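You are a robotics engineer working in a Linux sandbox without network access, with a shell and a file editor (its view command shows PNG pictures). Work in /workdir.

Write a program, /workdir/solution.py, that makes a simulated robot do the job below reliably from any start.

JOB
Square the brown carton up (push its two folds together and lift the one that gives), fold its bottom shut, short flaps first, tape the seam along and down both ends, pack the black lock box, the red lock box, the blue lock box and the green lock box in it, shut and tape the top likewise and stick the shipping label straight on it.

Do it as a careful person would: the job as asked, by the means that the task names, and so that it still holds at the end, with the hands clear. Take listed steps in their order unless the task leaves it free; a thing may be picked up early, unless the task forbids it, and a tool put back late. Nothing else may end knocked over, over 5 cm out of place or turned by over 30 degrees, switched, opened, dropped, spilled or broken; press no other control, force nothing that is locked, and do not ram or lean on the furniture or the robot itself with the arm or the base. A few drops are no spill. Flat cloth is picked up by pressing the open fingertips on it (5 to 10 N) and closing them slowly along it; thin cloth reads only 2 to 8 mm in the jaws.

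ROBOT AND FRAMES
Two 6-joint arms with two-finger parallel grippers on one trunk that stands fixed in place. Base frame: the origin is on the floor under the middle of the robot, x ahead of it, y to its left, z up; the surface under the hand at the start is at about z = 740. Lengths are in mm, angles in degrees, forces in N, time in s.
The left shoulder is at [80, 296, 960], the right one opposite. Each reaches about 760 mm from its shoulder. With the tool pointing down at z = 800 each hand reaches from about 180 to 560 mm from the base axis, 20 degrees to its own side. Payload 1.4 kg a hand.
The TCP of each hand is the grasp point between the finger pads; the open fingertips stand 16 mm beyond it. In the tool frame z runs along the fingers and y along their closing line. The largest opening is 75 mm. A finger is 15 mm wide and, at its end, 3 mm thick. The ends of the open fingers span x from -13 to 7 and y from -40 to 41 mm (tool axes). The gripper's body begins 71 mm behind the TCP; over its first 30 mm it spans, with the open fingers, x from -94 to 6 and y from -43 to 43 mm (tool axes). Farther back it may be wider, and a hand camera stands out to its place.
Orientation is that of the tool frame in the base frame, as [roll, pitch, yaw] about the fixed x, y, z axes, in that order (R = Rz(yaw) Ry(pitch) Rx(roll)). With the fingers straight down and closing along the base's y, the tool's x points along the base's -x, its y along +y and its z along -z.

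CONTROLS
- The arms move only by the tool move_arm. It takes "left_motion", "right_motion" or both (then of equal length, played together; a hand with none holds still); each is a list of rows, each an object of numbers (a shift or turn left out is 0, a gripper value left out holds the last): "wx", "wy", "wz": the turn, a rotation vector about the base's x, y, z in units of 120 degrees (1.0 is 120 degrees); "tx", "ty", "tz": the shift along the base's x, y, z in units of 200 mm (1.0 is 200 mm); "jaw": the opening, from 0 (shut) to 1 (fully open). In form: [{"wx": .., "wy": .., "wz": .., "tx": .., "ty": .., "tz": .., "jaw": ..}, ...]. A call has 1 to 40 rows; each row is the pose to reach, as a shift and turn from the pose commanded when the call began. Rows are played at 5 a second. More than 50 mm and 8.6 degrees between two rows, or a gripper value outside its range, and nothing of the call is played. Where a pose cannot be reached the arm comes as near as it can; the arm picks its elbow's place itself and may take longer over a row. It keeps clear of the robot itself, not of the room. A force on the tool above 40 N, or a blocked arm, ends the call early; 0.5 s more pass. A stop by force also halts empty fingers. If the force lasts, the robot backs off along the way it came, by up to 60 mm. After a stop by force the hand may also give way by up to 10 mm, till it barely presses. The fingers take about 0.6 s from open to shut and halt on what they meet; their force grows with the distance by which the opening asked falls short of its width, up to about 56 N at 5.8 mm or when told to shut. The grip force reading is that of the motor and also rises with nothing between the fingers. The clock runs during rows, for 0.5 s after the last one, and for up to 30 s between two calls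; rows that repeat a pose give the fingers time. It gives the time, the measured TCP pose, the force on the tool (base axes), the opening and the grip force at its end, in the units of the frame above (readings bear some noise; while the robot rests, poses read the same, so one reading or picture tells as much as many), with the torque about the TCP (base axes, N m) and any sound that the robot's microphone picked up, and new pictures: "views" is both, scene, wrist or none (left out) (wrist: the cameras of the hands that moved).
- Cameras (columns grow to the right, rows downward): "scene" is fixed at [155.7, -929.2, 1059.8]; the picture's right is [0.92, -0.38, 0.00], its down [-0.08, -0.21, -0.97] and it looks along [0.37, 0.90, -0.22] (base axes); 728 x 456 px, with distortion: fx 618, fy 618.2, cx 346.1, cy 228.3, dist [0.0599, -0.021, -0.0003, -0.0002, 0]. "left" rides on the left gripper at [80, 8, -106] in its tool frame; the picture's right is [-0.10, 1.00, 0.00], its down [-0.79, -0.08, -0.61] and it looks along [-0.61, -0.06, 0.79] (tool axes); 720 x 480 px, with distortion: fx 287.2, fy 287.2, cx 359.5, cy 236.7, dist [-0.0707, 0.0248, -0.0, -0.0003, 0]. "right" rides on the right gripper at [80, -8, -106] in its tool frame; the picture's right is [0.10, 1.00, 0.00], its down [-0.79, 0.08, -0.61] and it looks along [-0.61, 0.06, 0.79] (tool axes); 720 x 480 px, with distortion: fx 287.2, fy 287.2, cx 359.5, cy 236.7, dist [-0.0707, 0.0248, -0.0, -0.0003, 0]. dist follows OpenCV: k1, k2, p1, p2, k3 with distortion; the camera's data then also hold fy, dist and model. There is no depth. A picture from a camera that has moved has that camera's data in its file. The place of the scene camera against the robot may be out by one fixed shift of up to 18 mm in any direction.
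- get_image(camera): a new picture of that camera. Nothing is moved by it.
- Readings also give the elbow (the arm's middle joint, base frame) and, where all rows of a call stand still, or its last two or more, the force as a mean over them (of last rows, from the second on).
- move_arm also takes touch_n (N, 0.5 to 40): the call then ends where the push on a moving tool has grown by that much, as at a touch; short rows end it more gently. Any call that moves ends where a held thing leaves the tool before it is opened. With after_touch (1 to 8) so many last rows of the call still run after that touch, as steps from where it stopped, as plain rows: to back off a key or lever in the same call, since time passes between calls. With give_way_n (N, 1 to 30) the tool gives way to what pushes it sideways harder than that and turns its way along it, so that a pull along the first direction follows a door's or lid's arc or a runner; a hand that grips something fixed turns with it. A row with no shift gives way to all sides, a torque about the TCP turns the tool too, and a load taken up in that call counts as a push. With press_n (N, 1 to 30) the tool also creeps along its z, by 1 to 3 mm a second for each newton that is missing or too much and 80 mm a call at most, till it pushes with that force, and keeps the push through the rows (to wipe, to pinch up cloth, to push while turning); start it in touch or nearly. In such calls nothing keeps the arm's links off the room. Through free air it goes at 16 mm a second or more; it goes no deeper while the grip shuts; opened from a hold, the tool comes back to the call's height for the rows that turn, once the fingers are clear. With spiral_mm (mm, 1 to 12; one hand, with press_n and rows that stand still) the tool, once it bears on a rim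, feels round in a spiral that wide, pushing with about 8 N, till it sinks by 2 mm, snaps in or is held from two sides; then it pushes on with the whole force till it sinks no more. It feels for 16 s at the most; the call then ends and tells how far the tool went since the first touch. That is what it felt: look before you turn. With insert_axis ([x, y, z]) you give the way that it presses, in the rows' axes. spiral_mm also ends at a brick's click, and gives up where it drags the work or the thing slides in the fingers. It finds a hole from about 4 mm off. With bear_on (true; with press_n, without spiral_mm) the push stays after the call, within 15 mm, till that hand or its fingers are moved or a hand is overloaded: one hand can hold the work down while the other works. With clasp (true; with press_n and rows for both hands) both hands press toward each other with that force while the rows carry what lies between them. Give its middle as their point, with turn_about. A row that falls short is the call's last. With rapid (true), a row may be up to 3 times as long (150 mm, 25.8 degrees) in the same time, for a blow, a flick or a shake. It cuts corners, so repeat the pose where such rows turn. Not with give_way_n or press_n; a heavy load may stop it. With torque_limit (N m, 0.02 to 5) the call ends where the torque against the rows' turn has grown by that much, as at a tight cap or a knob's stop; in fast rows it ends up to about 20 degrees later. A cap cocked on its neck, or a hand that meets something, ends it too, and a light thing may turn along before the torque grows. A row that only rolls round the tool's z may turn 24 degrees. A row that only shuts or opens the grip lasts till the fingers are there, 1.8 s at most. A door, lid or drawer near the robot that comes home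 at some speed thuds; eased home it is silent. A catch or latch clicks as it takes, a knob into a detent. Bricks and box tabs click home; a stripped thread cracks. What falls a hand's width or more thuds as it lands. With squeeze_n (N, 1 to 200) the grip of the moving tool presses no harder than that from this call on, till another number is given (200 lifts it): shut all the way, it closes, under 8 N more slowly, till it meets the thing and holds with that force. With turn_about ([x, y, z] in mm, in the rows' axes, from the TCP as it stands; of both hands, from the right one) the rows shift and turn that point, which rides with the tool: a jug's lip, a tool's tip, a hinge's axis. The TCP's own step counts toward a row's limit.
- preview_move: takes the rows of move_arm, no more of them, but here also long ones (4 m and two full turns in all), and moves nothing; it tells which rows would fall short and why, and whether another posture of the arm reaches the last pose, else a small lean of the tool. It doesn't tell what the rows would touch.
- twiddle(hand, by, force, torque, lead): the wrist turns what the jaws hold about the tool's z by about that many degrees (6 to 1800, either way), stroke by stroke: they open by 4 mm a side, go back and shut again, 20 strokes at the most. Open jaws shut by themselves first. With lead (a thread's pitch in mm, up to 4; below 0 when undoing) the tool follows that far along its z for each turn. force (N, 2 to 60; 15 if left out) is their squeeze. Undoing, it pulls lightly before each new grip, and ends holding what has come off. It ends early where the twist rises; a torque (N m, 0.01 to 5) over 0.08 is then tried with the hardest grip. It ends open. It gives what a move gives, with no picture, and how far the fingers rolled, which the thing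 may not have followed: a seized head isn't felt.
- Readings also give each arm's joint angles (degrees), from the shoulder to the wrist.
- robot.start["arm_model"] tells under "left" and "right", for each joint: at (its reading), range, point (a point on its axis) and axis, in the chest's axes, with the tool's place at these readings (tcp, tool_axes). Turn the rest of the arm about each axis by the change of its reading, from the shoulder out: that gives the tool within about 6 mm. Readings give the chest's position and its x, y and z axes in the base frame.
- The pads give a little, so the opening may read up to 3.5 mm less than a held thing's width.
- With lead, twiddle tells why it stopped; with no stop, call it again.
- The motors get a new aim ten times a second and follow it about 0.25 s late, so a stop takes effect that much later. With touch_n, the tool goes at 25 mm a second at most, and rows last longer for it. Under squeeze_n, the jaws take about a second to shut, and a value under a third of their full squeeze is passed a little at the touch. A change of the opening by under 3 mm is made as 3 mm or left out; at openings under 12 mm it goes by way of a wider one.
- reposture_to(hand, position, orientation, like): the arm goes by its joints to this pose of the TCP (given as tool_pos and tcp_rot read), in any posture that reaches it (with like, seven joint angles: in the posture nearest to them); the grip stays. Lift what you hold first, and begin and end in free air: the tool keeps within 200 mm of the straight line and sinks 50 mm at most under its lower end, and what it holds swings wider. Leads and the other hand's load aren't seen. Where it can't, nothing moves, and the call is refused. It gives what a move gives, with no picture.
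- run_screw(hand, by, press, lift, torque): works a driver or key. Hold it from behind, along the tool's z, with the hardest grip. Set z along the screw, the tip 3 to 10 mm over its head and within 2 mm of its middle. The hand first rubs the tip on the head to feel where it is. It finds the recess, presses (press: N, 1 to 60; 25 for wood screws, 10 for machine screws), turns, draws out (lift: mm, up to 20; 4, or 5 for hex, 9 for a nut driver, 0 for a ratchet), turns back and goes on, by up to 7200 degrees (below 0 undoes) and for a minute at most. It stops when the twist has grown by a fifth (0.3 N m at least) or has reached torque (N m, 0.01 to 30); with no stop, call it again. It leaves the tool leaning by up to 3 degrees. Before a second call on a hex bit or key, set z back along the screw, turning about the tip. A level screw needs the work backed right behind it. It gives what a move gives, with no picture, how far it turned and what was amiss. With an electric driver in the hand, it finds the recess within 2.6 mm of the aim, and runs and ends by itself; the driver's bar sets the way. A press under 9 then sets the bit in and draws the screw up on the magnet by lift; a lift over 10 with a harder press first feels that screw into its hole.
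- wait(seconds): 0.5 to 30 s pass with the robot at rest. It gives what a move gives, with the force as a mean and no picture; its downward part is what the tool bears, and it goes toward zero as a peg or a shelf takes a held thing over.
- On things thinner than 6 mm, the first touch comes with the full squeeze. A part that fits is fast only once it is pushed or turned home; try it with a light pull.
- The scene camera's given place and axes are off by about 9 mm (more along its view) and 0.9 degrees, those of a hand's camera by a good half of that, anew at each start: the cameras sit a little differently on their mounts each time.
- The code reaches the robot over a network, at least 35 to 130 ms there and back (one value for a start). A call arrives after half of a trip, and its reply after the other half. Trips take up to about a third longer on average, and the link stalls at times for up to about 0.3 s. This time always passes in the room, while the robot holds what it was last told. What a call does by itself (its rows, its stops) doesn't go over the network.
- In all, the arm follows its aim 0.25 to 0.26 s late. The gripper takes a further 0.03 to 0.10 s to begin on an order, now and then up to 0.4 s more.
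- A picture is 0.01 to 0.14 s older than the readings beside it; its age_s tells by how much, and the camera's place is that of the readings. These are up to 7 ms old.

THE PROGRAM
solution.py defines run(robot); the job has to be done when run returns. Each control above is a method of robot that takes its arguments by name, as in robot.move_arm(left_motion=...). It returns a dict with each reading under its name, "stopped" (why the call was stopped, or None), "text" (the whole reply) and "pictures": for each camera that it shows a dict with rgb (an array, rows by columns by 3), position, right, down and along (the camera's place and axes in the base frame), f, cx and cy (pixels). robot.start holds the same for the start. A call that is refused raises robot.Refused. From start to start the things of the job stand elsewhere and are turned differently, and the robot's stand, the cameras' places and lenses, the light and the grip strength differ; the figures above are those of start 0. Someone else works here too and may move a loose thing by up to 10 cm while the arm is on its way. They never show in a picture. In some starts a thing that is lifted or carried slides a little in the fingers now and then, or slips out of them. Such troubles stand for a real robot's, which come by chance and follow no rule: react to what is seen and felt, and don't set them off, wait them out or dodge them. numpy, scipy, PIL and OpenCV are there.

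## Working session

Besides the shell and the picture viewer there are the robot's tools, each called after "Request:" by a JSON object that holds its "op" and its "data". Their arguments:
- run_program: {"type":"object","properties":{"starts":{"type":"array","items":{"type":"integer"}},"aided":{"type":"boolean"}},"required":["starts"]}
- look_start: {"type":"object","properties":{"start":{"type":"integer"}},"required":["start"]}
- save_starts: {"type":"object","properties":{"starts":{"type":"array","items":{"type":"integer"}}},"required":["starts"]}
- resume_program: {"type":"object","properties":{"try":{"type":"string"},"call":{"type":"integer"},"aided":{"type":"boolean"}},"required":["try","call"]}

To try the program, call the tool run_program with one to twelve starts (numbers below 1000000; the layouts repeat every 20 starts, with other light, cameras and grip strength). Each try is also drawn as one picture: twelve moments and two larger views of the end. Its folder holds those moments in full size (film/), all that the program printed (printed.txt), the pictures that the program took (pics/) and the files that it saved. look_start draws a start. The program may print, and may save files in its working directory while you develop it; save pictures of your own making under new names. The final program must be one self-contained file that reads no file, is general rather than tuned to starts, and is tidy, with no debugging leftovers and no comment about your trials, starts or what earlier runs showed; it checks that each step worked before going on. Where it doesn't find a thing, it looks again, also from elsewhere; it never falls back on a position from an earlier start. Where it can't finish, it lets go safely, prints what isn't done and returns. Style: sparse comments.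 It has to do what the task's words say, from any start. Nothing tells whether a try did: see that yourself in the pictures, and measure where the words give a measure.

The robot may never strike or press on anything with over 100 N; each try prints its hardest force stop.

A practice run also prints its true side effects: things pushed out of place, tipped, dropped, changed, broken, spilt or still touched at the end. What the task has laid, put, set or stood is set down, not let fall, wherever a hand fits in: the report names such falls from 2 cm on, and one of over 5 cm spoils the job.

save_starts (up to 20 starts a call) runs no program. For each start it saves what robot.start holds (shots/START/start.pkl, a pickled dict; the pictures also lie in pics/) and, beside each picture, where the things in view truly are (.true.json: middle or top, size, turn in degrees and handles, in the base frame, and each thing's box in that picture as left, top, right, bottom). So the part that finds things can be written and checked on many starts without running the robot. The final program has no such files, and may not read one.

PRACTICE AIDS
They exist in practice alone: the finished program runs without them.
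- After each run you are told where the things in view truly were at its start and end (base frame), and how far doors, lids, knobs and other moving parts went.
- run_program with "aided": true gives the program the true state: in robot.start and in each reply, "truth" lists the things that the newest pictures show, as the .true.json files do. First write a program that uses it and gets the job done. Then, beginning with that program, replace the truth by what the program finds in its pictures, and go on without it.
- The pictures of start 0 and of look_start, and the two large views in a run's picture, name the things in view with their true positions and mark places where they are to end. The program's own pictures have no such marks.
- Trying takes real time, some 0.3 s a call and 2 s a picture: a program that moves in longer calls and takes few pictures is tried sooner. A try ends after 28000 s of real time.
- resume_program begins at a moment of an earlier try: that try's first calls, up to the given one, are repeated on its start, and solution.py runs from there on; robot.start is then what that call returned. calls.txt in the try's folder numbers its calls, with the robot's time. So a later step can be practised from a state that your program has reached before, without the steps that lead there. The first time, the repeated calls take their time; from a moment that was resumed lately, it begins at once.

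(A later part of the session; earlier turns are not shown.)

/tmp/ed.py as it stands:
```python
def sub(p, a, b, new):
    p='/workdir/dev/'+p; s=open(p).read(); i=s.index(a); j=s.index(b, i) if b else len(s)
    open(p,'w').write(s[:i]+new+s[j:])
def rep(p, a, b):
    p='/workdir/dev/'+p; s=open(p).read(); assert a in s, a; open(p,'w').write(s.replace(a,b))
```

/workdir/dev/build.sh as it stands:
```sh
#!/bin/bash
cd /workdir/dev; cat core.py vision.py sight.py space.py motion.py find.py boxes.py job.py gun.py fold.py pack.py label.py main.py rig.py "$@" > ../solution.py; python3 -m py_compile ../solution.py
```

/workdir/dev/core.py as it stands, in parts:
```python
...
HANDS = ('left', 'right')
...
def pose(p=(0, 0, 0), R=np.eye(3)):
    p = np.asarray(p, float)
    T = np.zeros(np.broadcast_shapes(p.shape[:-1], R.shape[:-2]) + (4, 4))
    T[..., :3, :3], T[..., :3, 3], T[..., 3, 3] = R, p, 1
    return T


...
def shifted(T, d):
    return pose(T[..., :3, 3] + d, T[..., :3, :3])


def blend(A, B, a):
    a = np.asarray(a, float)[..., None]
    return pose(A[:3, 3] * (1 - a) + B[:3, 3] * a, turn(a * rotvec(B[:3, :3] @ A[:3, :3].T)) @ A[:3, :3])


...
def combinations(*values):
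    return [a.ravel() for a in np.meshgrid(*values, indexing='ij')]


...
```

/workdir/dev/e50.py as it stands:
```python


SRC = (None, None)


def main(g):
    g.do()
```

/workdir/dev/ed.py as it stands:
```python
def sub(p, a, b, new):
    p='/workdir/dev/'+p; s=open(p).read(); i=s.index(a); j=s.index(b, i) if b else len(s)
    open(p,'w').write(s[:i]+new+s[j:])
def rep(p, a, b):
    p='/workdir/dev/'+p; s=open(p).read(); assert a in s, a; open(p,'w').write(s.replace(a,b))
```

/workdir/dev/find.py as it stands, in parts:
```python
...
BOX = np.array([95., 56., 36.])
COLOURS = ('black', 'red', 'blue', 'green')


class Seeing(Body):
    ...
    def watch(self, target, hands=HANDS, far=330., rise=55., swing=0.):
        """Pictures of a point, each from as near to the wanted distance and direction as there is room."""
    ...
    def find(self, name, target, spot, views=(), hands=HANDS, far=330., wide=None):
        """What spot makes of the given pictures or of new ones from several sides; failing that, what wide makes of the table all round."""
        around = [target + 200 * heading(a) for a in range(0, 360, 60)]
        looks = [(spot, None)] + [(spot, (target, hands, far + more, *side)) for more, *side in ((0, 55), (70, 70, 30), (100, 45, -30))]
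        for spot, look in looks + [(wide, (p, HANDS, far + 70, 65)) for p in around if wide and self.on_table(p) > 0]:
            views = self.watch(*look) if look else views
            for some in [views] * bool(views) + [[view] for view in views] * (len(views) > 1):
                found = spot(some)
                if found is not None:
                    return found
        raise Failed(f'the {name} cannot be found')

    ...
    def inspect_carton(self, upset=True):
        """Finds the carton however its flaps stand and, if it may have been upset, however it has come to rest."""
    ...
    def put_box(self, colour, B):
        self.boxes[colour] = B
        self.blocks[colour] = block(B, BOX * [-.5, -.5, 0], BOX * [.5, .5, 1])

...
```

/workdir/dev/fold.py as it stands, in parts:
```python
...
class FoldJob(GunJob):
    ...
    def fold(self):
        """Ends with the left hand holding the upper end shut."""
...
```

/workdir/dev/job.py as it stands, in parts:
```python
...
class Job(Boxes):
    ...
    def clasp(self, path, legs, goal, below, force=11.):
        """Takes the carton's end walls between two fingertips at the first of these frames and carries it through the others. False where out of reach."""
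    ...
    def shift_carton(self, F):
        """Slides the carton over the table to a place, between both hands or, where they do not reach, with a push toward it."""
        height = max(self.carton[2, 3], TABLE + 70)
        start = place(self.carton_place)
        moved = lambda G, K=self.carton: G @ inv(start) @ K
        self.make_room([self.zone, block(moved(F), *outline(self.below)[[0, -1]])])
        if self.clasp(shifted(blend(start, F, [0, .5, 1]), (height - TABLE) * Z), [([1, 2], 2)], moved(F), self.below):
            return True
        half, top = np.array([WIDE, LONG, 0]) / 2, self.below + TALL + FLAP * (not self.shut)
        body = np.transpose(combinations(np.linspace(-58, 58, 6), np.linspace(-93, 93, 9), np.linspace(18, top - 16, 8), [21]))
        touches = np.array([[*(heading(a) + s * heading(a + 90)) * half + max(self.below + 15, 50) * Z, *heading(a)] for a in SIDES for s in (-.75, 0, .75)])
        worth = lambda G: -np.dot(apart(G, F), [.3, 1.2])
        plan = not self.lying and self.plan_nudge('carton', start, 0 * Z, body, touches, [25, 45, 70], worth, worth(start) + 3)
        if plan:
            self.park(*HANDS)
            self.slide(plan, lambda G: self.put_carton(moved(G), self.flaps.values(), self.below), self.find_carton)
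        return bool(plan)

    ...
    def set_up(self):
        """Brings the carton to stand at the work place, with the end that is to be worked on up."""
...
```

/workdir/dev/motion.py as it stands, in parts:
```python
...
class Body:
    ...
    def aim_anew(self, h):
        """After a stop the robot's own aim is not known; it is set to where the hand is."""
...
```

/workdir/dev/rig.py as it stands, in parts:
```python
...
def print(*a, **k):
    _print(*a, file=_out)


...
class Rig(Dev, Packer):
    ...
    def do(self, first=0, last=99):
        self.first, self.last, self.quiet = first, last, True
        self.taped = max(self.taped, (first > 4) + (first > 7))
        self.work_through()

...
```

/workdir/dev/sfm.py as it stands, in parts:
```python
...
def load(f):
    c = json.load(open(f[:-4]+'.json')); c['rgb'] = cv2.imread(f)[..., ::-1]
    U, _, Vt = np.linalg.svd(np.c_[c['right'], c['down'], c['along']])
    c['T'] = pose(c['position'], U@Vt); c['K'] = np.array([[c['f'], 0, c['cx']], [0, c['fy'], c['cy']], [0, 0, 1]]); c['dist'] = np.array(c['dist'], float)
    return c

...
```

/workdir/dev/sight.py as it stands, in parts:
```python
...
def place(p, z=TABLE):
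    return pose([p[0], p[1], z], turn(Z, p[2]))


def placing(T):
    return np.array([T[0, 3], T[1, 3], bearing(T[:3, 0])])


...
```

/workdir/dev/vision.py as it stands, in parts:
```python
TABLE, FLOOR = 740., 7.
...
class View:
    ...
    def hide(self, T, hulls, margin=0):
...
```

View /workdir/v/m.png

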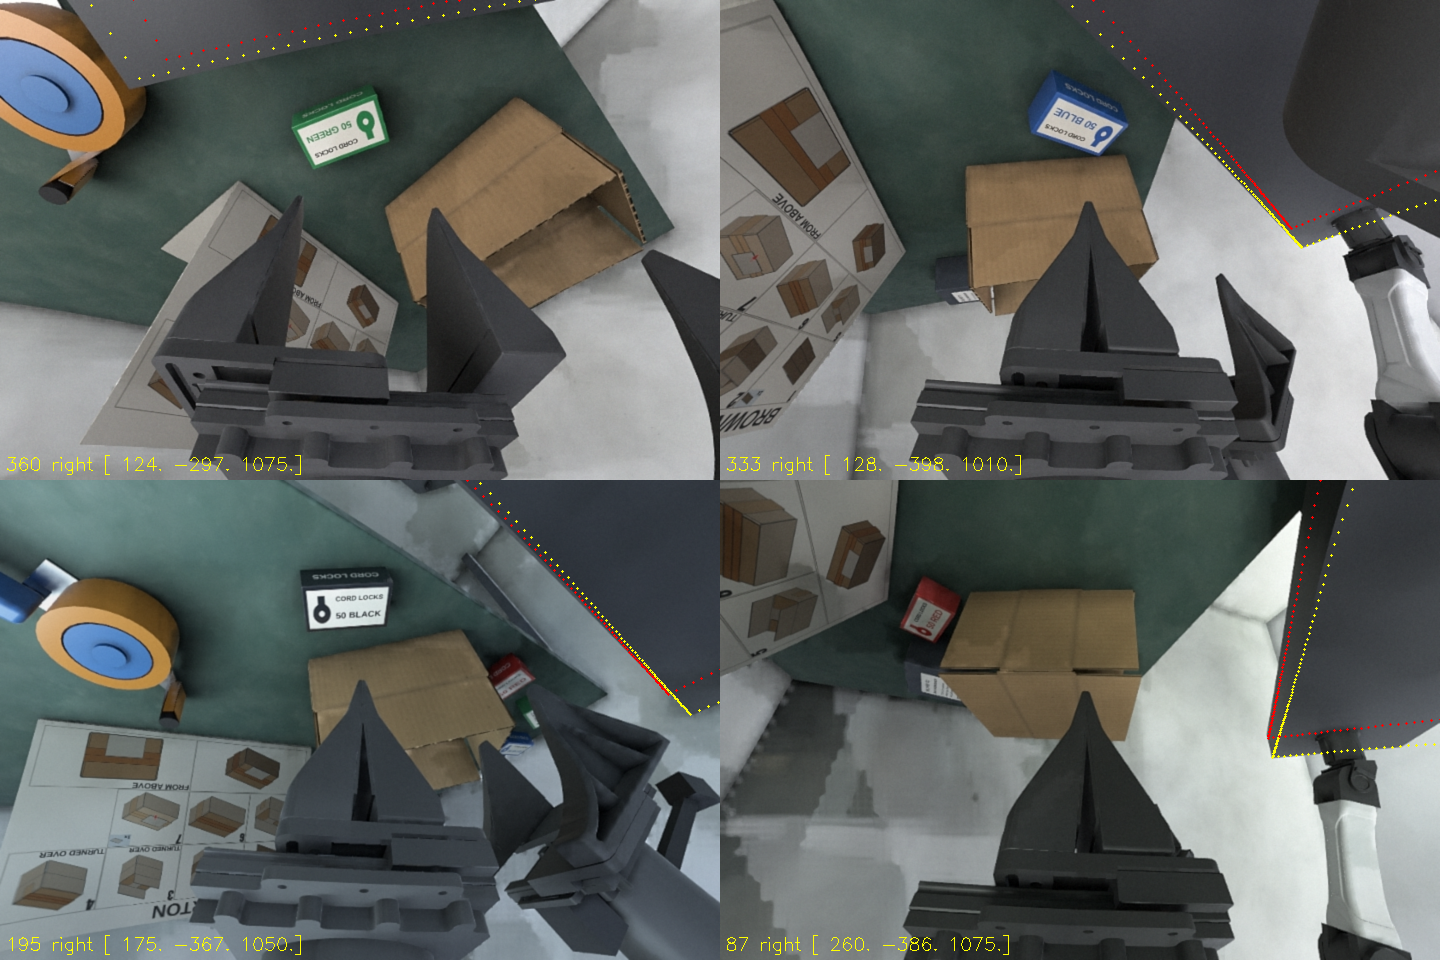

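```bash
cd /workdir/dev; cat > /tmp/e.py <<'E'
from ed import rep
rep('find.py', """COLOURS = ('black', 'red', 'blue', 'green')
""", """COLOURS = ('black', 'red', 'blue', 'green')
PLATFORM_HULLS = [np.transpose(combinations([-100, 163], [y, y + 141], [808, 862])) for y in range(-423, 423, 141)]
""")
rep('find.py', """            views = self.watch(*look) if look else views
""", """            views = self.watch(*look) if look else views
            for view in views:
                view.hide(pose(), PLATFORM_HULLS, 3)
""")
E
PYTHONPATH=. python3 /tmp/e.py; cat > e64.py <<'E'


SRC = (None, None)


def main(g):
    g.do(0, 1)
    g.do(1, 5 if g.gun[0, 3] > 250 else 7)
E
./build.sh e50.py
```

```text
(no output)
```

Request:
{"op": "run_program", "data": {"starts": [351,360], "aided": true}}

```text
start 351: the program ran to its end; ended at 1248 s after 535 calls; force stops 0; side effects: none; picture: runs/110_start351/film.png
truly, at the start (base frame, mm): brown carton middle [377.0, -212.0, 742.0], turned -144.0 degrees; black lock box middle [431.0, 20.0, 758.0], turned 5.0 degrees; brown carton inside top [354.0, -181.0, 818.0], turned -144.0 degrees; red lock box middle [532.0, 108.0, 758.0], turned -102.0 degrees; blue lock box middle [521.0, -86.0, 758.0], turned -52.0 degrees; green lock box middle [702.0, 43.0, 758.0], turned 33.0 degrees; shipping label middle [709.0, -85.0, 815.0], turned -144.0 degrees; brown carton left wall middle [405.0, -192.0, 748.0], turned to 2.0 degrees (shut 90.0, open 0.0); brown carton front bottom flap middle [327.0, -145.0, 742.0], turned to 0.0 degrees (shut 90.0, open 0.0); brown carton left bottom flap middle [358.0, -127.0, 748.0], turned to 0.0 degrees (shut 90.0, open 0.0); brown carton back wall middle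 [256.0, -301.0, 751.0], turned to 178.0 degrees (shut 90.0, open 0.0); brown carton back bottom flap middle [207.0, -234.0, 751.0], turned to 0.0 degrees (shut 90.0, open 0.0); brown carton front top flap middle [427.0, -280.0, 742.0], turned to 0.0 degrees (shut 90.0, open 0.0); brown carton left top flap middle [453.0, -256.0, 748.0], turned to 0.0 degrees (shut 90.0, open 0.0); brown carton back top flap middle [306.0, -369.0, 751.0], turned to 0.0 degrees (shut 90.0, open 0.0); brown carton right bottom flap middle [181.0, -257.0, 744.0], turned to -0.0 degrees (shut 90.0, open 0.0)
truly, at the end (base frame, mm): brown carton middle [461.0, -75.0, 787.0], turned -51.0 degrees; shipping label middle [383.0, -146.0, 835.0], turned -140.0 degrees; brown carton back top flap middle [372.0, -148.0, 833.0], turned to 90.2 degrees (shut 90.0, open 0.0); brown carton back wall middle [342.0, -173.0, 787.0], turned to 90.5 degrees (shut 90.0, open 0.0); brown carton right top flap middle [448.0, -181.0, 829.0], turned to 89.9 degrees (shut 90.0, open 0.0); blue tape gun middle [118.0, -537.0, 769.0], turned -16.0 degrees; brown carton left top flap middle [355.0, -66.0, 829.0], turned to 89.9 degrees (shut 90.0, open 0.0); brown carton right wall middle [472.0, -211.0, 787.0], turned to 89.5 degrees (shut 90.0, open 0.0); brown carton back bottom flap middle [372.0, -148.0, 742.0], turned to 90.0 degrees (shut 90.0, open 0.0); brown carton front top flap middle [431.0, -99.0, 833.0], turned to 90.2 degrees (shut 90.0, open 0.0); carton leaflet middle [544.0, -434.0, 873.0], turned -153.0 degrees; brown carton left wall middle [331.0, -37.0, 787.0], turned to 89.5 degrees (shut 90.0, open 0.0)
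truly, parts that move: brown carton left wall turns from 90 (shut) to 0 (open) degrees: 2 at the start, 2 to 91.9 on the way, 89.5 at the end; brown carton front bottom flap turns from 90 (shut) to 0 (open) degrees: 0 at the start, -0.1 to 90.3 on the way, 90 at the end; brown carton left bottom flap turns from 90 (shut) to 0 (open) degrees: 0 at the start, 0 to 120.5 on the way, 89.7 at the end; brown carton back wall turns from 90 (shut) to 0 (open) degrees: 178 at the start, 45 to 178 on the way, 90.5 at the end; brown carton back bottom flap turns from 90 (shut) to 0 (open) degrees: 0 at the start, -11.9 to 90.3 on the way, 90 at the end; brown carton front top flap turns from 90 (shut) to 0 (open) degrees: 0 at the start, -14.5 to 90.3 on the way, 90.2 at the end; brown carton left top flap turns from 90 (shut) to 0 (open) degrees: 0 at the start, 0 to 118.3 on the way, 89.9 at the end; brown carton back top flap turns from 90 (shut) to 0 (open) degrees: 0 at the start, -1.4 to 90.3 on the way, 90.2 at the end

start 360: the program ran to its end; ended at 1036 s after 485 calls; force stops 0; side effects: none; picture: runs/110_start360/film.png
truly, at the start (base frame, mm): brown carton middle [415.0, -91.0, 742.0], turned -110.0 degrees; black lock box middle [336.0, 121.0, 758.0], turned -149.0 degrees; brown carton inside top [378.0, -78.0, 818.0], turned -110.0 degrees; red lock box middle [314.0, 288.0, 758.0], turned 158.0 degrees; blue lock box middle [522.0, 112.0, 758.0], turned 165.0 degrees; green lock box middle [478.0, 234.0, 758.0], turned -9.0 degrees; shipping label middle [679.0, 115.0, 815.0], turned -83.0 degrees; brown carton left bottom flap middle [352.0, -31.0, 748.0], turned to 0.0 degrees (shut 90.0, open 0.0); brown carton front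 bottom flap middle [336.0, -63.0, 742.0], turned to 0.0 degrees (shut 90.0, open 0.0); brown carton back bottom flap middle [286.0, -204.0, 751.0], turned to 0.0 degrees (shut 90.0, open 0.0); brown carton left wall middle [427.0, -58.0, 748.0], turned to 2.0 degrees (shut 90.0, open 0.0); brown carton right bottom flap middle [278.0, -239.0, 744.0], turned to -0.0 degrees (shut 90.0, open 0.0); brown carton back wall middle [365.0, -232.0, 751.0], turned to 178.0 degrees (shut 90.0, open 0.0); brown carton left top flap middle [502.0, -85.0, 748.0], turned to 0.0 degrees (shut 90.0, open 0.0); brown carton right wall middle [353.0, -266.0, 744.0], turned to 2.0 degrees (shut 90.0, open 0.0); brown carton front top flap middle [494.0, -120.0, 742.0], turned to 0.0 degrees (shut 90.0, open 0.0)
truly, at the end (base frame, mm): brown carton middle [472.0, -96.0, 787.0], turned -50.0 degrees; shipping label middle [395.0, -170.0, 835.0], turned -139.0 degrees; brown carton back top flap middle [383.0, -170.0, 833.0], turned to 90.2 degrees (shut 90.0, open 0.0); brown carton back wall middle [354.0, -195.0, 787.0], turned to 90.2 degrees (shut 90.0, open 0.0); brown carton right top flap middle [460.0, -202.0, 829.0], turned to 89.9 degrees (shut 90.0, open 0.0); brown carton left top flap middle [366.0, -89.0, 829.0], turned to 89.9 degrees (shut 90.0, open 0.0); brown carton back bottom flap middle [383.0, -170.0, 742.0], turned to 90.0 degrees (shut 90.0, open 0.0); brown carton front top flap middle [442.0, -121.0, 833.0], turned to 90.2 degrees (shut 90.0, open 0.0); brown carton right wall middle [484.0, -232.0, 787.0], turned to 89.8 degrees (shut 90.0, open 0.0); blue tape gun middle [454.0, -415.0, 769.0], turned 13.0 degrees; brown carton left wall middle [341.0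, -60.0, 787.0], turned to 89.8 degrees (shut 90.0, open 0.0)
truly, parts that move: brown carton left bottom flap turns from 90 (shut) to 0 (open) degrees: 0 at the start, 0 to 118.4 on the way, 89.7 at the end; brown carton front bottom flap turns from 90 (shut) to 0 (open) degrees: 0 at the start, -4.9 to 90.3 on the way, 90 at the end; brown carton back bottom flap turns from 90 (shut) to 0 (open) degrees: 0 at the start, -11.5 to 90.3 on the way, 90 at the end; brown carton left wall turns from 90 (shut) to 0 (open) degrees: 2 at the start, 2 to 91.9 on the way, 89.8 at the end; brown carton right bottom flap turns from 90 (shut) to 0 (open) degrees: -0 at the start, -0.7 to 124.7 on the way, 89.7 at the end; brown carton back wall turns from 90 (shut) to 0 (open) degrees: 178 at the start, 45 to 178 on the way, 90.2 at the end; brown carton left top flap turns from 90 (shut) to 0 (open) degrees: 0 at the start, 0 to 119.2 on the way, 89.9 at the end; brown carton right wall turns from 90 (shut) to 0 (open) degrees: 2 at the start, 2 to 135 on the way, 89.8 at the end
```

```bash
cd /workdir; cp dev/bak109/solution.py solution.py; grep -E "STEP|Trouble|TROUBLE|nudge|drag|DONE" runs/110_start351/out.txt runs/110_start360/out.txt | cut -c1-200; grep -n -A16 "^short" runs/110_start360/out.txt | head -48 | cut -c1-220; sed -n 1,135p dev/motion.py
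```

```text
runs/110_start351/out.txt:STEP 0 looking the table over 0 0.0 0
runs/110_start351/out.txt:STEP 1 making room 17 74.5 27
runs/110_start351/out.txt:STEP 2 squaring the carton up 38 128.3 33
runs/110_start351/out.txt:drag carton [ 376.5 -215.   -53.1] [457.  -76.4 -33.3] right 15.0 100 0 0 [  0 -75   8]
runs/110_start351/out.txt:drag carton [464.2 -83.8 -38.6] [468.6  -8.1  -8.3] right 15.0 100 0 0 [  0 -75   8]
runs/110_start351/out.txt:STEP 3 standing it on end 98 283.1 50
runs/110_start351/out.txt:STEP 4 folding and taping the bottom 108 310.0 52
runs/110_start351/out.txt:STEP 5 turning it over 217 539.8 67
runs/110_start351/out.txt:STEP 6 packing the boxes 235 592.0 74
runs/110_start351/out.txt:STEP 7 folding and taping the top 334 867.5 104
runs/110_start351/out.txt:STEP 8 labelling 436 1092.3 120
runs/110_start351/out.txt:STEP 9 putting the tape gun back 524 1225.0 124
runs/110_start351/out.txt:STEP 10 clearing the hands 534 1245.1 126
runs/110_start351/out.txt:DONE 535 1248.0
runs/110_start360/out.txt:STEP 0 looking the table over 0 0.0 0
runs/110_start360/out.txt:STEP 1 making room 17 72.6 25
runs/110_start360/out.txt:STEP 2 squaring the carton up 17 72.6 25
runs/110_start360/out.txt:drag carton [419.6 -89.8 -18.2] [473.9 -47.7   1.8] right 15.0 100 0 0 [  0 -75   8]
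runs/110_start360/out.txt:STEP 3 standing it on end 57 169.2 33
runs/110_start360/out.txt:STEP 4 folding and taping the bottom 67 195.3 35
runs/110_start360/out.txt:STEP 5 turning it over 172 397.1 49
runs/110_start360/out.txt:STEP 6 packing the boxes 190 450.8 55
runs/110_start360/out.txt:STEP 7 folding and taping the top 295 706.9 76
runs/110_start360/out.txt:STEP 8 labelling 386 886.1 90
runs/110_start360/out.txt:STEP 9 putting the tape gun back 474 1016.0 94
runs/110_start360/out.txt:STEP 10 clearing the hands 484 1034.3 95
runs/110_start360/out.txt:DONE 485 1035.8
56:short ['left', 'right'] 32.719397423627065 [ 10.   30.  300.    0.5]
57-   stays [2.2 0.8 1.7] 0.73 1585
58-  found 79 carton [ 427.3 -136.   860.5] 39.0 shear -2.2 [-1. -2. -1. -2.] [(0.73, 1585)] err [ 2.7 -2.1 -0.7  0.2]
59-     K [ 419.5 -134.   861.2] yaw 37.9 rw=88
60-     82 20 [ 2.3 -2.6 -1.1] [-3.   3.3 -0.6] K [ 419.  -132.2  861.2] yaw 38.7 lb=27 rb=14 rw=89
61-     83 35 [ 2.2 -2.5 -1.5] [-3.3  3.8 -2.8] K [ 416.5 -127.2  861.2] yaw 38.8 lb=44 rb=19 rw=89
62-     84 50 [ 1.4 -1.5 -1.7] [-2.9  2.7 -3.2] K [ 416.5 -127.2  861.2] yaw 38.8 lb=58 rb=42 rw=89
63-     85 70 [ 1.2 -1.4 -2.9] [-1.9  2.2 -4.5] K [ 416.5 -127.2  861.2] yaw 38.8 lb=76 rb=63 rw=89
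64-     86 90 [ 1.1 -1.4 -3.2] [-1.1  1.3 -4.3] K [ 416.5 -127.   861.2] yaw 38.7 lb=96 rb=89 rw=89
65-     87 105 [ 0.2 -0.3 -3.4] [-0.7  0.8 -4.5] K [ 416.5 -127.   861.2] yaw 38.7 lb=106 rb=113 rw=89
66-     88 118 [-0.5  0.6 -2.7] [-0.3  0.1 -5.1] K [ 416.6 -127.   861.2] yaw 38.8 lb=118 rb=125 rw=89
67-   inspect 91 [(0.9, 3059)] (array([ 423.3, -128.7,   40. ,   -1.9,   -1.2,   64.2,   -0.2,   74.7]), 0.896056107973622, 3060.9276648378927, False, 75.0)
68-     K [ 416.3 -126.9  861.2] yaw 38.6 lb=67 rb=71 rw=89
69-   pinch 0 37.8 [ 1.  80.  80.  90.  11.4] [14.4]
70-   pinch 180 22.8 [ -1.   90.   80.  -90.   12.9] [9.3]
71-long [(37.76983344693204, 0), (22.797368485685276, 180)]
72-   stays [ 1.6  3.  -0.1] 0.82 1947
--
308:short ['left', 'right'] 32.715140854735445 [ 20.   30.  300.    0.5]
309-   stays [4.2 6.1 2.6] 0.8 1905
310-  found 298 carton [ 417.7 -147.4  787.5] 40.0 shear -0.9 [-1. -1.  1. -0.] [(0.8, 2900), (0.8, 2902), (0.34, 1155), (0.39, 1293), (0.51, 1978)] err [ 1.1 -1.7  0.3  0.2]
311-     K [ 411.4 -145.7  787.2] yaw 39.1 bb=90 lb=90 rw=90
312-     302 20 [ 2.5 -3.3 -1.8] [-3.2  3.9 -1.3] K [ 411.5 -145.8  787.2] yaw 39.1 lb=90 lt=24 rb=90 rt=19 rw=90
313-     303 35 [ 2.1 -2.8 -2.7] [-3.   3.3 -1.9] K [ 411.5 -145.8  787.2] yaw 39.1 lb=90 lt=36 rb=90 rt=35 rw=90
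314-     304 50 [ 1.5 -2.  -3.3] [-3.   2.6 -2.2] K [ 411.5 -145.8  787.2] yaw 39.1 lb=90 lt=50 rb=90 rt=52 rw=90
315-     305 70 [ 0.8 -1.3 -4. ] [-2.3  1.6 -1.9] K [ 411.5 -145.8  787.2] yaw 39.1 lb=90 lt=68 rb=90 rt=73 rw=90
316-     306 90 [ 0.6 -1.2 -4.3] [-1.3  1.7 -3.5] K [ 411.5 -145.8  787.2] yaw 39.1 lb=90 lt=87 rb=90 rt=90 rw=90
317-     307 105 [ 0.4 -0.7 -4.3] [-0.9  0.8 -3.6] K [ 411.5 -145.8  787.2] yaw 39.1 lb=90 lt=105 rb=90 rt=107 rw=90
318-     308 118 [-0.8  0.9 -2.7] [-0.4  0.4 -4.4] K [ 411.5 -145.8  787.4] yaw 39.1 bb=90 fb=90 lb=90 lt=119 rb=90 rt=122 rw=90
319-   inspect 311 [(0.84, 3167)] (array([ 418. , -146.8,   40.5,   -0.4,   -1. ,   66. ,    0.3,   73.6]), 0.8388312462519878, 3167.426785847506, False, 2)
320-     K [ 411.4 -145.7  787.2] yaw 39.1 bb=90 lb=90 lt=68 rt=70 rw=90
321-   pinch 0 43.2 [ 1.  90.  70.  90.  11.6] [13.5]
322-   pinch 180 22.5 [ -1.   80.   80.  -90.   11.4] [2.8]
323-long [(43.23585479787397, 0), (22.537189259371516, 180)]
324-   stays [ 0.3  2.6 -0.4] 0.86 2089


STIFFNESS = np.array([80., 80, 80, 10, 10, 10])
STICTION = np.array([.25, .7, .6, .65, .6, .45])
TIP = np.array([-1.5, 0, 16.5])
NOTHING = np.zeros((0, 4))


class Failed(Exception):
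    pass


class Stopped(Failed):
    pass


def facing(yaw=0, tilt=0, side=0, roll=0):
    """Tool axes: fingers down, tilted forward, swung to the left, rolled, and all that turned about the vertical."""
    return turn(Z, yaw) @ turn(X, side) @ turn(-Y, tilt) @ DOWN @ turn(Z, roll)


def tip_at(p, R, point=TIP):
    return pose(p, R) @ pose(-np.asarray(point, float))


RESTS = {h: pose([60, 300 * s, 0], turn(Z, s * np.arange(0, 81, 10))) @ pose([180, 30 * s, 990], facing(0, 15)) for h, s in SIDE.items()}


class Arm(ArmModel):
    """An arm's wanted joints, with the leads that make up for joint friction and for the force to be exerted."""

    def __init__(self, hand, read):
        super().__init__(hand)
        self.read = self.aim = read
        self.q = ik(hand, read)[0]
        self.lead, self.push, self.point = np.zeros(6), np.zeros(3), TIP
        self.width, self.jaw, self.held = 75., 75., NOTHING

    @property
    def now(self):
        q = ik(self.hand, self.read)[0]
        return self.placed(q - self.par[12:18] * (self.lever(q) @ self.push))

    @property
    def goal(self):
        return self.placed(self.q)

    @property
    def tip(self):
        return apply(self.now, self.point)

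    @property
    def lag(self):
        return apply(self.goal, self.point) - self.tip

    @property
    def gripping(self):
        return self.jaw == 0 and self.width > .8

    @property
    def idle(self):
        return self.load is None and not self.push.any() and not self.gripping

    def balls(self, T, width=None):
        return balls(self.hand, T, np.r_[hand_balls(self.hand, self.width if width is None else width), self.held])

    def hold(self, grip, balls, middle=(0, 0, 0), mass=0):
        """Takes on a thing, given by its spheres and its weight in its own frame, in which the tool is at grip."""
        self.load = (6, apply(inv(grip), middle), mass)
        self.held = np.c_[apply(inv(grip), balls[:, :3]), balls[:, 3]]

    @contextmanager
    def supposing(self, **values):
        before = {name: getattr(self, name) for name in values}
        self.__dict__.update(values)
        try:
            yield
        finally:
            self.__dict__.update(before)

    def drop(self):
        self.held, self.load, self.point = NOTHING, None, TIP

    def lever(self, q):
        frames = chain(self.hand, q)
        A, O = joint_axes(self.hand, frames)
        return np.cross(A, apply(frames[6], self.point)[..., None, :] - O) / 1000

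    def borne(self, q):
        return weight_torques(self.hand, q) - weight_torques(self.hand, q, self.load) if self.load else 0

    def step(self, q, push):
        """The next aim. The push is eased where the robot would take the arm to be blocked, or to meet its platform."""
        self.lead, self.q = np.clip(self.lead + 2 * (q - self.q), -.8 * STICTION, .8 * STICTION), q
        for share in np.linspace(1, .6, 9) if push.any() else [0]:
            self.push = share * push
            aim = fk(self.hand, np.clip(q + self.lead + self.ahead(q), LOW, HIGH))
            if not share or np.degrees(np.abs(self.lever(q) @ self.push / STIFFNESS)).max() < 21.5 and self.off_platform(aim) > 3:
                break
        return aim

    def off_platform(self, T):
        P, r = balls(self.hand, T, hand_balls(self.hand, self.width))
        return block_gap(P[..., 4:, :], r[4:], *FURNITURE['platform'])

    def ahead(self, q):
        torque = self.lever(q) @ self.push
        return np.degrees((torque + self.borne(q)) / STIFFNESS) + self.par[12:18] * torque

    def exerted(self):
        """The force on the surroundings, from how far the joints trail their aim."""
        q = ik(self.hand, self.read)[0]
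        torque = STIFFNESS * np.radians(ik(self.hand, self.aim)[0] - q - self.lead) - self.borne(q)
        w = 1 / (STIFFNESS * np.radians(STICTION))
        return np.linalg.lstsq(self.lever(q) * w[:, None], torque * w, rcond=None)[0]

    def within_reach(self, T):
        room = self.room(T)
        if room.min() < 0:
            raise Failed(f'the {self.hand} hand cannot reach {T[room.argmin(), :3, 3].round()}')
        return self.joints(T)


class Body:
    """Both arms, moved in the true base frame."""

    def __init__(self, robot):
        self.robot, self.reply = robot, robot.start
        self.arms = {h: Arm(h, self.reading(h)) for h in HANDS}
        self.left, self.right = self.arms['left'], self.arms['right']
        self.blocks, self.carrying, self.doubt = dict(FURNITURE), None, 0

    def reading(self, h):
        return pose(self.reply[h + '_tool_pos'], Rotation.from_euler('xyz', self.reply[h + '_tcp_rot'], degrees=True).as_matrix())
```

```bash
cd /workdir; sed -n 135,235p dev/motion.py; grep -n "def ready_gun" -A22 dev/gun.py; ls runs/109_start360; tail -3 runs/109_start360/calls.txt
```

```text
    def take(self, reply):
        self.reply = reply
        for h, arm in self.arms.items():
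            arm.read, arm.width = self.reading(h), reply[h + '_gripper_width']

    def view(self, h):
        arm = self.arms[h]
        view = View(self.reply['pictures'][h], h, arm.read, arm.width)
        view.T = arm.camera(view.read, view.told)
        return view

    def other(self, h):
        return self.right if h == 'left' else self.left

    def arm_gap(self, left, right, widths=(None, None)):
        """Room between the arms, both as they truly stand and as the robot's own guard reckons."""
        true, aimed = [], []
        for arm, T, width in zip((self.left, self.right), (left, right), widths):
            q = arm.joints(T)
            true += arm.balls(T, width)
            with arm.supposing(held=NOTHING):
                aimed += guarded(*arm.balls(fk(arm.hand, q + arm.ahead(q)), width))
        return np.minimum(ball_gap(*true), ball_gap(*aimed) - 10)

    def gaps(self, h, T, skip=(), width=None, alone=False):
        """Room between an arm and each thing, itself and, last, the other arm."""
        P, r = self.arms[h].balls(T, width)
        gaps = [block_gap(P[..., 4:, :], r[4:], *b) for name, b in self.blocks.items() if not name.startswith(skip)]
        gaps.append(ball_gap(P[..., :4, :], r[:4], P[..., 9:, :], r[9:]) + 10)
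        if not alone:
            gaps.append(ball_gap(*guarded(P, r), *guarded(*self.other(h).balls(self.other(h).goal))) - 15)
        return np.array(gaps)

    def clearance(self, *args):
        return self.gaps(*args).min(0)

    def play(self, paths, jaw=None, push=None, hold=0, views=None, **options):
        n = max(len(p) for p in paths.values())
        options = {'squeeze_n': 200, **options} if jaw else options
        aims = {}
        for h, path in paths.items():
            arm = self.arms[h]
            arm.jaw = (jaw or {}).get(h, arm.jaw)
            before, after = arm.push, np.asarray((push or {}).get(h, arm.push), float)
            aims[h] = [arm.step(path[min(i, len(path) - 1)], before + (after - before) * min(1, (i + 1) / n)) for i in range(n + hold)]
        rows, last = [], {h: self.arms[h].aim for h in paths}
        for i in range(n + hold):
            parts = int(max(max(np.array(apart(last[h], aims[h][i])) / [49, 8.4]) for h in paths)) + 1
            rows += [{h: blend(last[h], aims[h][i], (k + 1) / parts) for h in paths} for k in range(parts)]
            last = rows[-1]
        for k in range(0, len(rows), 40):
            args = dict(options, views=views) if views and k + 40 >= len(rows) else dict(options)
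            for h in paths:
                arm, args[h + '_motion'] = self.arms[h], []
                A = arm.aim
                for row in rows[k:k + 40]:
                    arm.aim = T = row[h]
                    v = np.r_[rotvec(T[:3, :3] @ A[:3, :3].T) / 120, (T[:3, 3] - A[:3, 3]) / 200]
                    args[h + '_motion'].append(dict(zip(('wx', 'wy', 'wz', 'tx', 'ty', 'tz'), map(float, v))))
                    if h in (jaw or {}):
                        args[h + '_motion'][-1]['jaw'] = float(np.clip(jaw[h] / 75, 0, 1))
            self.take(self.robot.move_arm(**args))
            if self.reply['stopped'] or any('out of reach' in key for key in self.reply):
                reason = self.reply['stopped']
                for h in HANDS if reason else paths:
                    self.aim_anew(h)
                raise Stopped(reason or 'an arm fell short of its aim')

    def aim_anew(self, h):
        """After a stop the robot's own aim is not known; it is set to where the hand is."""
        arm = self.arms[h]
        arm.aim, arm.q, arm.lead = arm.read, ik(h, arm.read)[0], np.zeros(6)
        aim = arm.step(arm.q, 0 * Z)
        with suppress(self.robot.Refused):
            self.take(self.robot.reposture_to(hand=h, position=aim[:3, 3].tolist(), like=list(self.reply[h + '_joint angles']),
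                                              orientation=Rotation.from_matrix(aim[:3, :3]).as_euler('xyz', degrees=True).tolist()))
            arm.aim = aim

    def go(self, left=None, right=None, speed=150., spin=38., rows=1, **options):
        """Straight moves through the given poses; two hands keep step with each other."""
        given = {h: np.reshape(g, (-1, 4, 4)) for h, g in zip(HANDS, (left, right)) if g is not None}
        goals = {h: np.concatenate([[self.arms[h].goal], g]) for h, g in zip(given, np.broadcast_arrays(*given.values()))}
        steps = [apart(g[:-1], g[1:]) for g in goals.values()]
        times = np.r_[0, np.cumsum(np.max([np.maximum(d / speed, a / spin) for d, a in steps], 0) + 1e-4)]
        at = np.interp(np.linspace(0, times[-1], max(int(5 * times[-1]) + 1, rows) + 1)[1:], times, np.arange(len(times)))
        index = np.minimum(at.astype(int), len(times) - 2)
        return self.play({h: self.arms[h].within_reach(np.array([blend(g[i], g[i + 1], a - i) for i, a in zip(index, at)]))
                          for h, g in goals.items()}, **options)

    def stay(self, *hands, **options):
        return self.play({h: [self.arms[h].q] for h in hands}, **options)

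    def release(self, h, width):
        """Lets the surface take the weight over, then opens."""
        self.arms[h].drop()
        self.carrying = None
        with suppress(Stopped):
            self.stay(h, hold=1)
        self.stay(h, jaw={h: width}, hold=2)

174:    def ready_gun(self):
175-        """Shifts the gun on the table where it is in the way or the hand cannot take it for work as it lies."""
176-        self.right_gun()
177-        found = self.ranked('right', gun_ways(self.gun, WORK_GRIP)[None], ('gun', 'table'), 50)
178-        if not found or found[0][0] < 4 or self.gun_room(self.gun) < -5:
179-            self.move_gun(self.gun_places())
180-
181-    def return_gun(self):
182-        x, y, yaw = combinations([0, -12, 12], [0, -12, 12], [0, -10, 10])
183-        order = np.argsort(np.abs(x) + np.abs(y) + np.abs(yaw))
184-        for attempt in range(3):
185-            self.right_gun()
186-            if near(self.gun, self.home, 25, 15):
187-                return
188-            self.move_gun((self.home @ pose(np.c_[x, y, 0 * x], turn(Z, yaw)))[order])
189-        raise Failed('the tape gun is not back in its place')
190-
191-    def fetch_gun(self):
192-        """Brings the gun to the start of the seam. Where it slides in the fingers on the way, it is laid down and taken anew."""
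193-        self.seam = self.carton @ pose((TALL / 2 + 2) * Z, turn(Z, 90))
194-        for attempt in range(6):
195-            self.ready_gun()
196-            if self.take_gun(WORK_GRIP):
calls.txt
film
film.png
pics
printed.txt
solution.py
340 1168.1 s move_arm
341 1170.1 s move_arm
342 1176.8 s move_arm
```

```bash
cd /workdir; cat runs/109_start360/pics/125_left.json; echo; sed -n 60,130p runs/109_start360/calls.txt | awk '{printf "%s:%s ", $1,$2}'; echo; ls runs/110_start360/ | grep -E '^c0' | cut -c2-4 | uniq | tr '\n' ' '; echo; ls runs/110_start360/pics | grep png | cut -c1-3 | uniq | head -50 | tr '\n' ' '; echo; sed -n 60,100p runs/110_start360/calls.txt | awk '{printf "%s:%s ", $1,$2}'
```

```text
{"position": [240.7, 81.7, 1144.8], "right": [0.8181, 0.5747, -0.0222], "down": [0.2277, -0.2882, 0.9301], "along": [0.5281, -0.766, -0.3667], "f": 287.2, "cx": 359.5, "cy": 236.7, "fy": 287.2, "dist": [-0.0707, 0.0248, -0.0, -0.0003, 0], "model": "radial", "age_s": 0.017}
60:198.8 61:203.1 62:206.9 63:208.9 64:213.2 65:215.4 66:220.5 67:222.1 68:225.3 69:230.4 70:231.6 71:232.9 72:234.5 73:235.7 74:239.0 75:243.6 76:245.4 77:247.3 78:248.8 79:250.8 80:252.3 81:253.3 82:254.6 83:256.0 84:259.2 85:261.9 86:265.2 87:266.5 88:267.6 89:269.0 90:270.1 91:271.3 92:272.8 93:274.1 94:275.3 95:279.5 96:280.8 97:282.0 98:284.4 99:294.2 100:296.1 101:298.4 102:300.0 103:301.1 104:304.3 105:305.4 106:308.9 107:314.3 108:322.4 109:326.3 110:335.2 111:336.6 112:340.4 113:342.1 114:346.2 115:348.0 116:352.3 117:361.5 118:362.9 119:366.9 120:368.5 121:372.7 122:374.4 123:379.4 124:389.6 125:391.0 126:394.4 127:396.1 128:399.0 129:400.8 130:404.6 
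001 002 003 004 005 006 007 008 009 010 011 012 013 014 015 016 019 022 023 027 028 037 038 052 055 057 059 067 068 070 077 078 079 091 092 
000 001 002 003 005 006 007 009 010 012 013 014 016 017 019 020 022 027 031 032 037 039 051 052 069 073 076 079 089 090 092 100 102 103 116 118 153 154 157 159 205 207 208 216 218 227 229 233 234 238 
60:178.6 61:181.5 62:186.7 63:187.8 64:189.2 65:190.8 66:191.9 67:195.3 68:199.9 69:201.7 70:203.5 71:204.9 72:206.9 73:208.5 74:209.4 75:210.8 76:212.1 77:215.3 78:218.0 79:221.4 80:222.7 81:223.9 82:225.3 83:226.5 84:227.6 85:229.0 86:230.3 87:231.5 88:235.7 89:237.0 90:238.2 91:240.6 92:248.0 93:249.9 94:252.1 95:254.8 96:256.6 97:257.8 98:261.2 99:262.4 100:263.5 
```

```bash
cd /workdir/dev; cat > /tmp/e.py <<'E'
from ed import rep
rep('job.py', """        if self.clasp(shifted(blend(start, F, [0, .5, 1]), (height - TABLE) * Z), [([1, 2], 2)], moved(F), self.below):
""", """        force = 11. if self.taped else 3.  # walls that no tape holds square fold up under more
        if self.clasp(shifted(blend(start, F, [0, .5, 1]), (height - TABLE) * Z), [([1, 2], 2)], moved(F), self.below, force):
""")
E
PYTHONPATH=. python3 /tmp/e.py; cat > e65.py <<'E'


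SRC = (None, None)


def borrow(g, src, n):
    l = [l for l in pickle.load(open(f'/workdir/runs/{src}/log2.pkl', 'rb')) if l['n'] == n][0]
    for h in HANDS:
        g.arms[h].par = l['arms'][h]['par']
    g.__dict__.update(l['memo'])
    for h in HANDS:
        g.aim_anew(h)


def main(g):
    borrow(g, '110_start360', 91)
    for c, p in dict(red=(314, 288, 158), black=(336, 121, -149), green=(478, 234, -9), blue=(437, 369, 0)).items():
        g.put_box(c, g.gauge @ place(p))
    g.inspect_carton(False)
    print(g.carton_place, placing(g.work), g.flaps)
    g.set_up()
    g.quiet = True
    g.fold()
E
./build.sh e65.py
```

```text
(no output)
```

Request:
{"op": "resume_program", "data": {"try": "109_start360", "call": 98, "aided": true}}

```text
start 360: the program ran to its end; ended at 521 s after 103 calls; force stops 0; side effects: ct carton back bottom is still touched; ct carton front bottom is still touched; picture: runs/111_start360/film.png
truly, at the start (base frame, mm): brown carton middle [415.0, -91.0, 742.0], turned -110.0 degrees; black lock box middle [336.0, 121.0, 758.0], turned -149.0 degrees; brown carton inside top [378.0, -78.0, 818.0], turned -110.0 degrees; red lock box middle [314.0, 288.0, 758.0], turned 158.0 degrees; blue lock box middle [522.0, 112.0, 758.0], turned 165.0 degrees; green lock box middle [478.0, 234.0, 758.0], turned -9.0 degrees; shipping label middle [679.0, 115.0, 815.0], turned -83.0 degrees; brown carton left bottom flap middle [352.0, -31.0, 748.0], turned to 0.0 degrees (shut 90.0, open 0.0); brown carton front bottom flap middle [336.0, -63.0, 742.0], turned to 0.0 degrees (shut 90.0, open 0.0); brown carton back bottom flap middle [286.0, -204.0, 751.0], turned to 0.0 degrees (shut 90.0, open 0.0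); brown carton left wall middle [427.0, -58.0, 748.0], turned to 2.0 degrees (shut 90.0, open 0.0); brown carton right bottom flap middle [278.0, -239.0, 744.0], turned to -0.0 degrees (shut 90.0, open 0.0); brown carton back wall middle [365.0, -232.0, 751.0], turned to 178.0 degrees (shut 90.0, open 0.0); brown carton left top flap middle [502.0, -85.0, 748.0], turned to 0.0 degrees (shut 90.0, open 0.0); brown carton right wall middle [353.0, -266.0, 744.0], turned to 2.0 degrees (shut 90.0, open 0.0); brown carton front top flap middle [494.0, -120.0, 742.0], turned to 0.0 degrees (shut 90.0, open 0.0)
truly, at the end (base frame, mm): brown carton middle [367.0, -192.0, 861.0], turned -40.0 degrees; black lock box middle [336.0, 121.0, 758.0], turned -149.0 degrees; brown carton inside top [416.0, -133.0, 901.0], turned -40.0 degrees; red lock box middle [314.0, 288.0, 758.0], turned 158.0 degrees; blue lock box middle [437.0, 369.0, 758.0], turned 160.0 degrees; green lock box middle [478.0, 234.0, 758.0], turned -9.0 degrees; shipping label middle [679.0, 115.0, 815.0], turned -83.0 degrees; brown carton left bottom flap middle [359.0, -83.0, 903.0], turned to 90.0 degrees (shut 90.0, open 0.0); brown carton back bottom flap middle [437.0, -100.0, 907.0], turned to 90.3 degrees (shut 90.0, open 0.0); brown carton front bottom flap middle [392.0, -162.0, 907.0], turned to 90.3 degrees (shut 90.0, open 0.0); brown carton left wall middle [329.0, -60.0, 861.0], turned to 91.9 degrees (shut 90.0, open 0.0); brown carton back wall middle [462.0, -70.0, 861.0], turned to 88.1 degrees (shut 90.0, open 0.0); brown carton right bottom flap middle [497.0, -200.0, 941.0], turned to 6.9 degrees (shut 90.0, open 0.0); brown carton left top flap middle [329.0, -60.0, 782.0],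 turned to 1.2 degrees (shut 90.0, open 0.0); brown carton right wall middle [501.0, -203.0, 861.0], turned to 91.9 degrees (shut 90.0, open 0.0); brown carton front top flap middle [367.0, -192.0, 778.0], turned to 0.1 degrees (shut 90.0, open 0.0)
truly, parts that move: brown carton left bottom flap turns from 90 (shut) to 0 (open) degrees: 0 at the start, 0 to 91.7 on the way, 90 at the end; brown carton front bottom flap turns from 90 (shut) to 0 (open) degrees: 0 at the start, -4.6 to 90.3 on the way, 90.3 at the end; brown carton back bottom flap turns from 90 (shut) to 0 (open) degrees: 0 at the start, -12.3 to 90.3 on the way, 90.3 at the end; brown carton left wall turns from 90 (shut) to 0 (open) degrees: 2 at the start, 2 to 92.4 on the way, 91.9 at the end; brown carton right bottom flap turns from 90 (shut) to 0 (open) degrees: -0 at the start, -0.5 to 35.5 on the way, 6.9 at the end; brown carton back wall turns from 90 (shut) to 0 (open) degrees: 178 at the start, 45 to 178 on the way, 88.1 at the end; brown carton left top flap turns from 90 (shut) to 0 (open) degrees: 0 at the start, 0 to 1.4 on the way, 1.2 at the end; brown carton right wall turns from 90 (shut) to 0 (open) degrees: 2 at the start, 2 to 135 on the way, 91.9 at the end
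```

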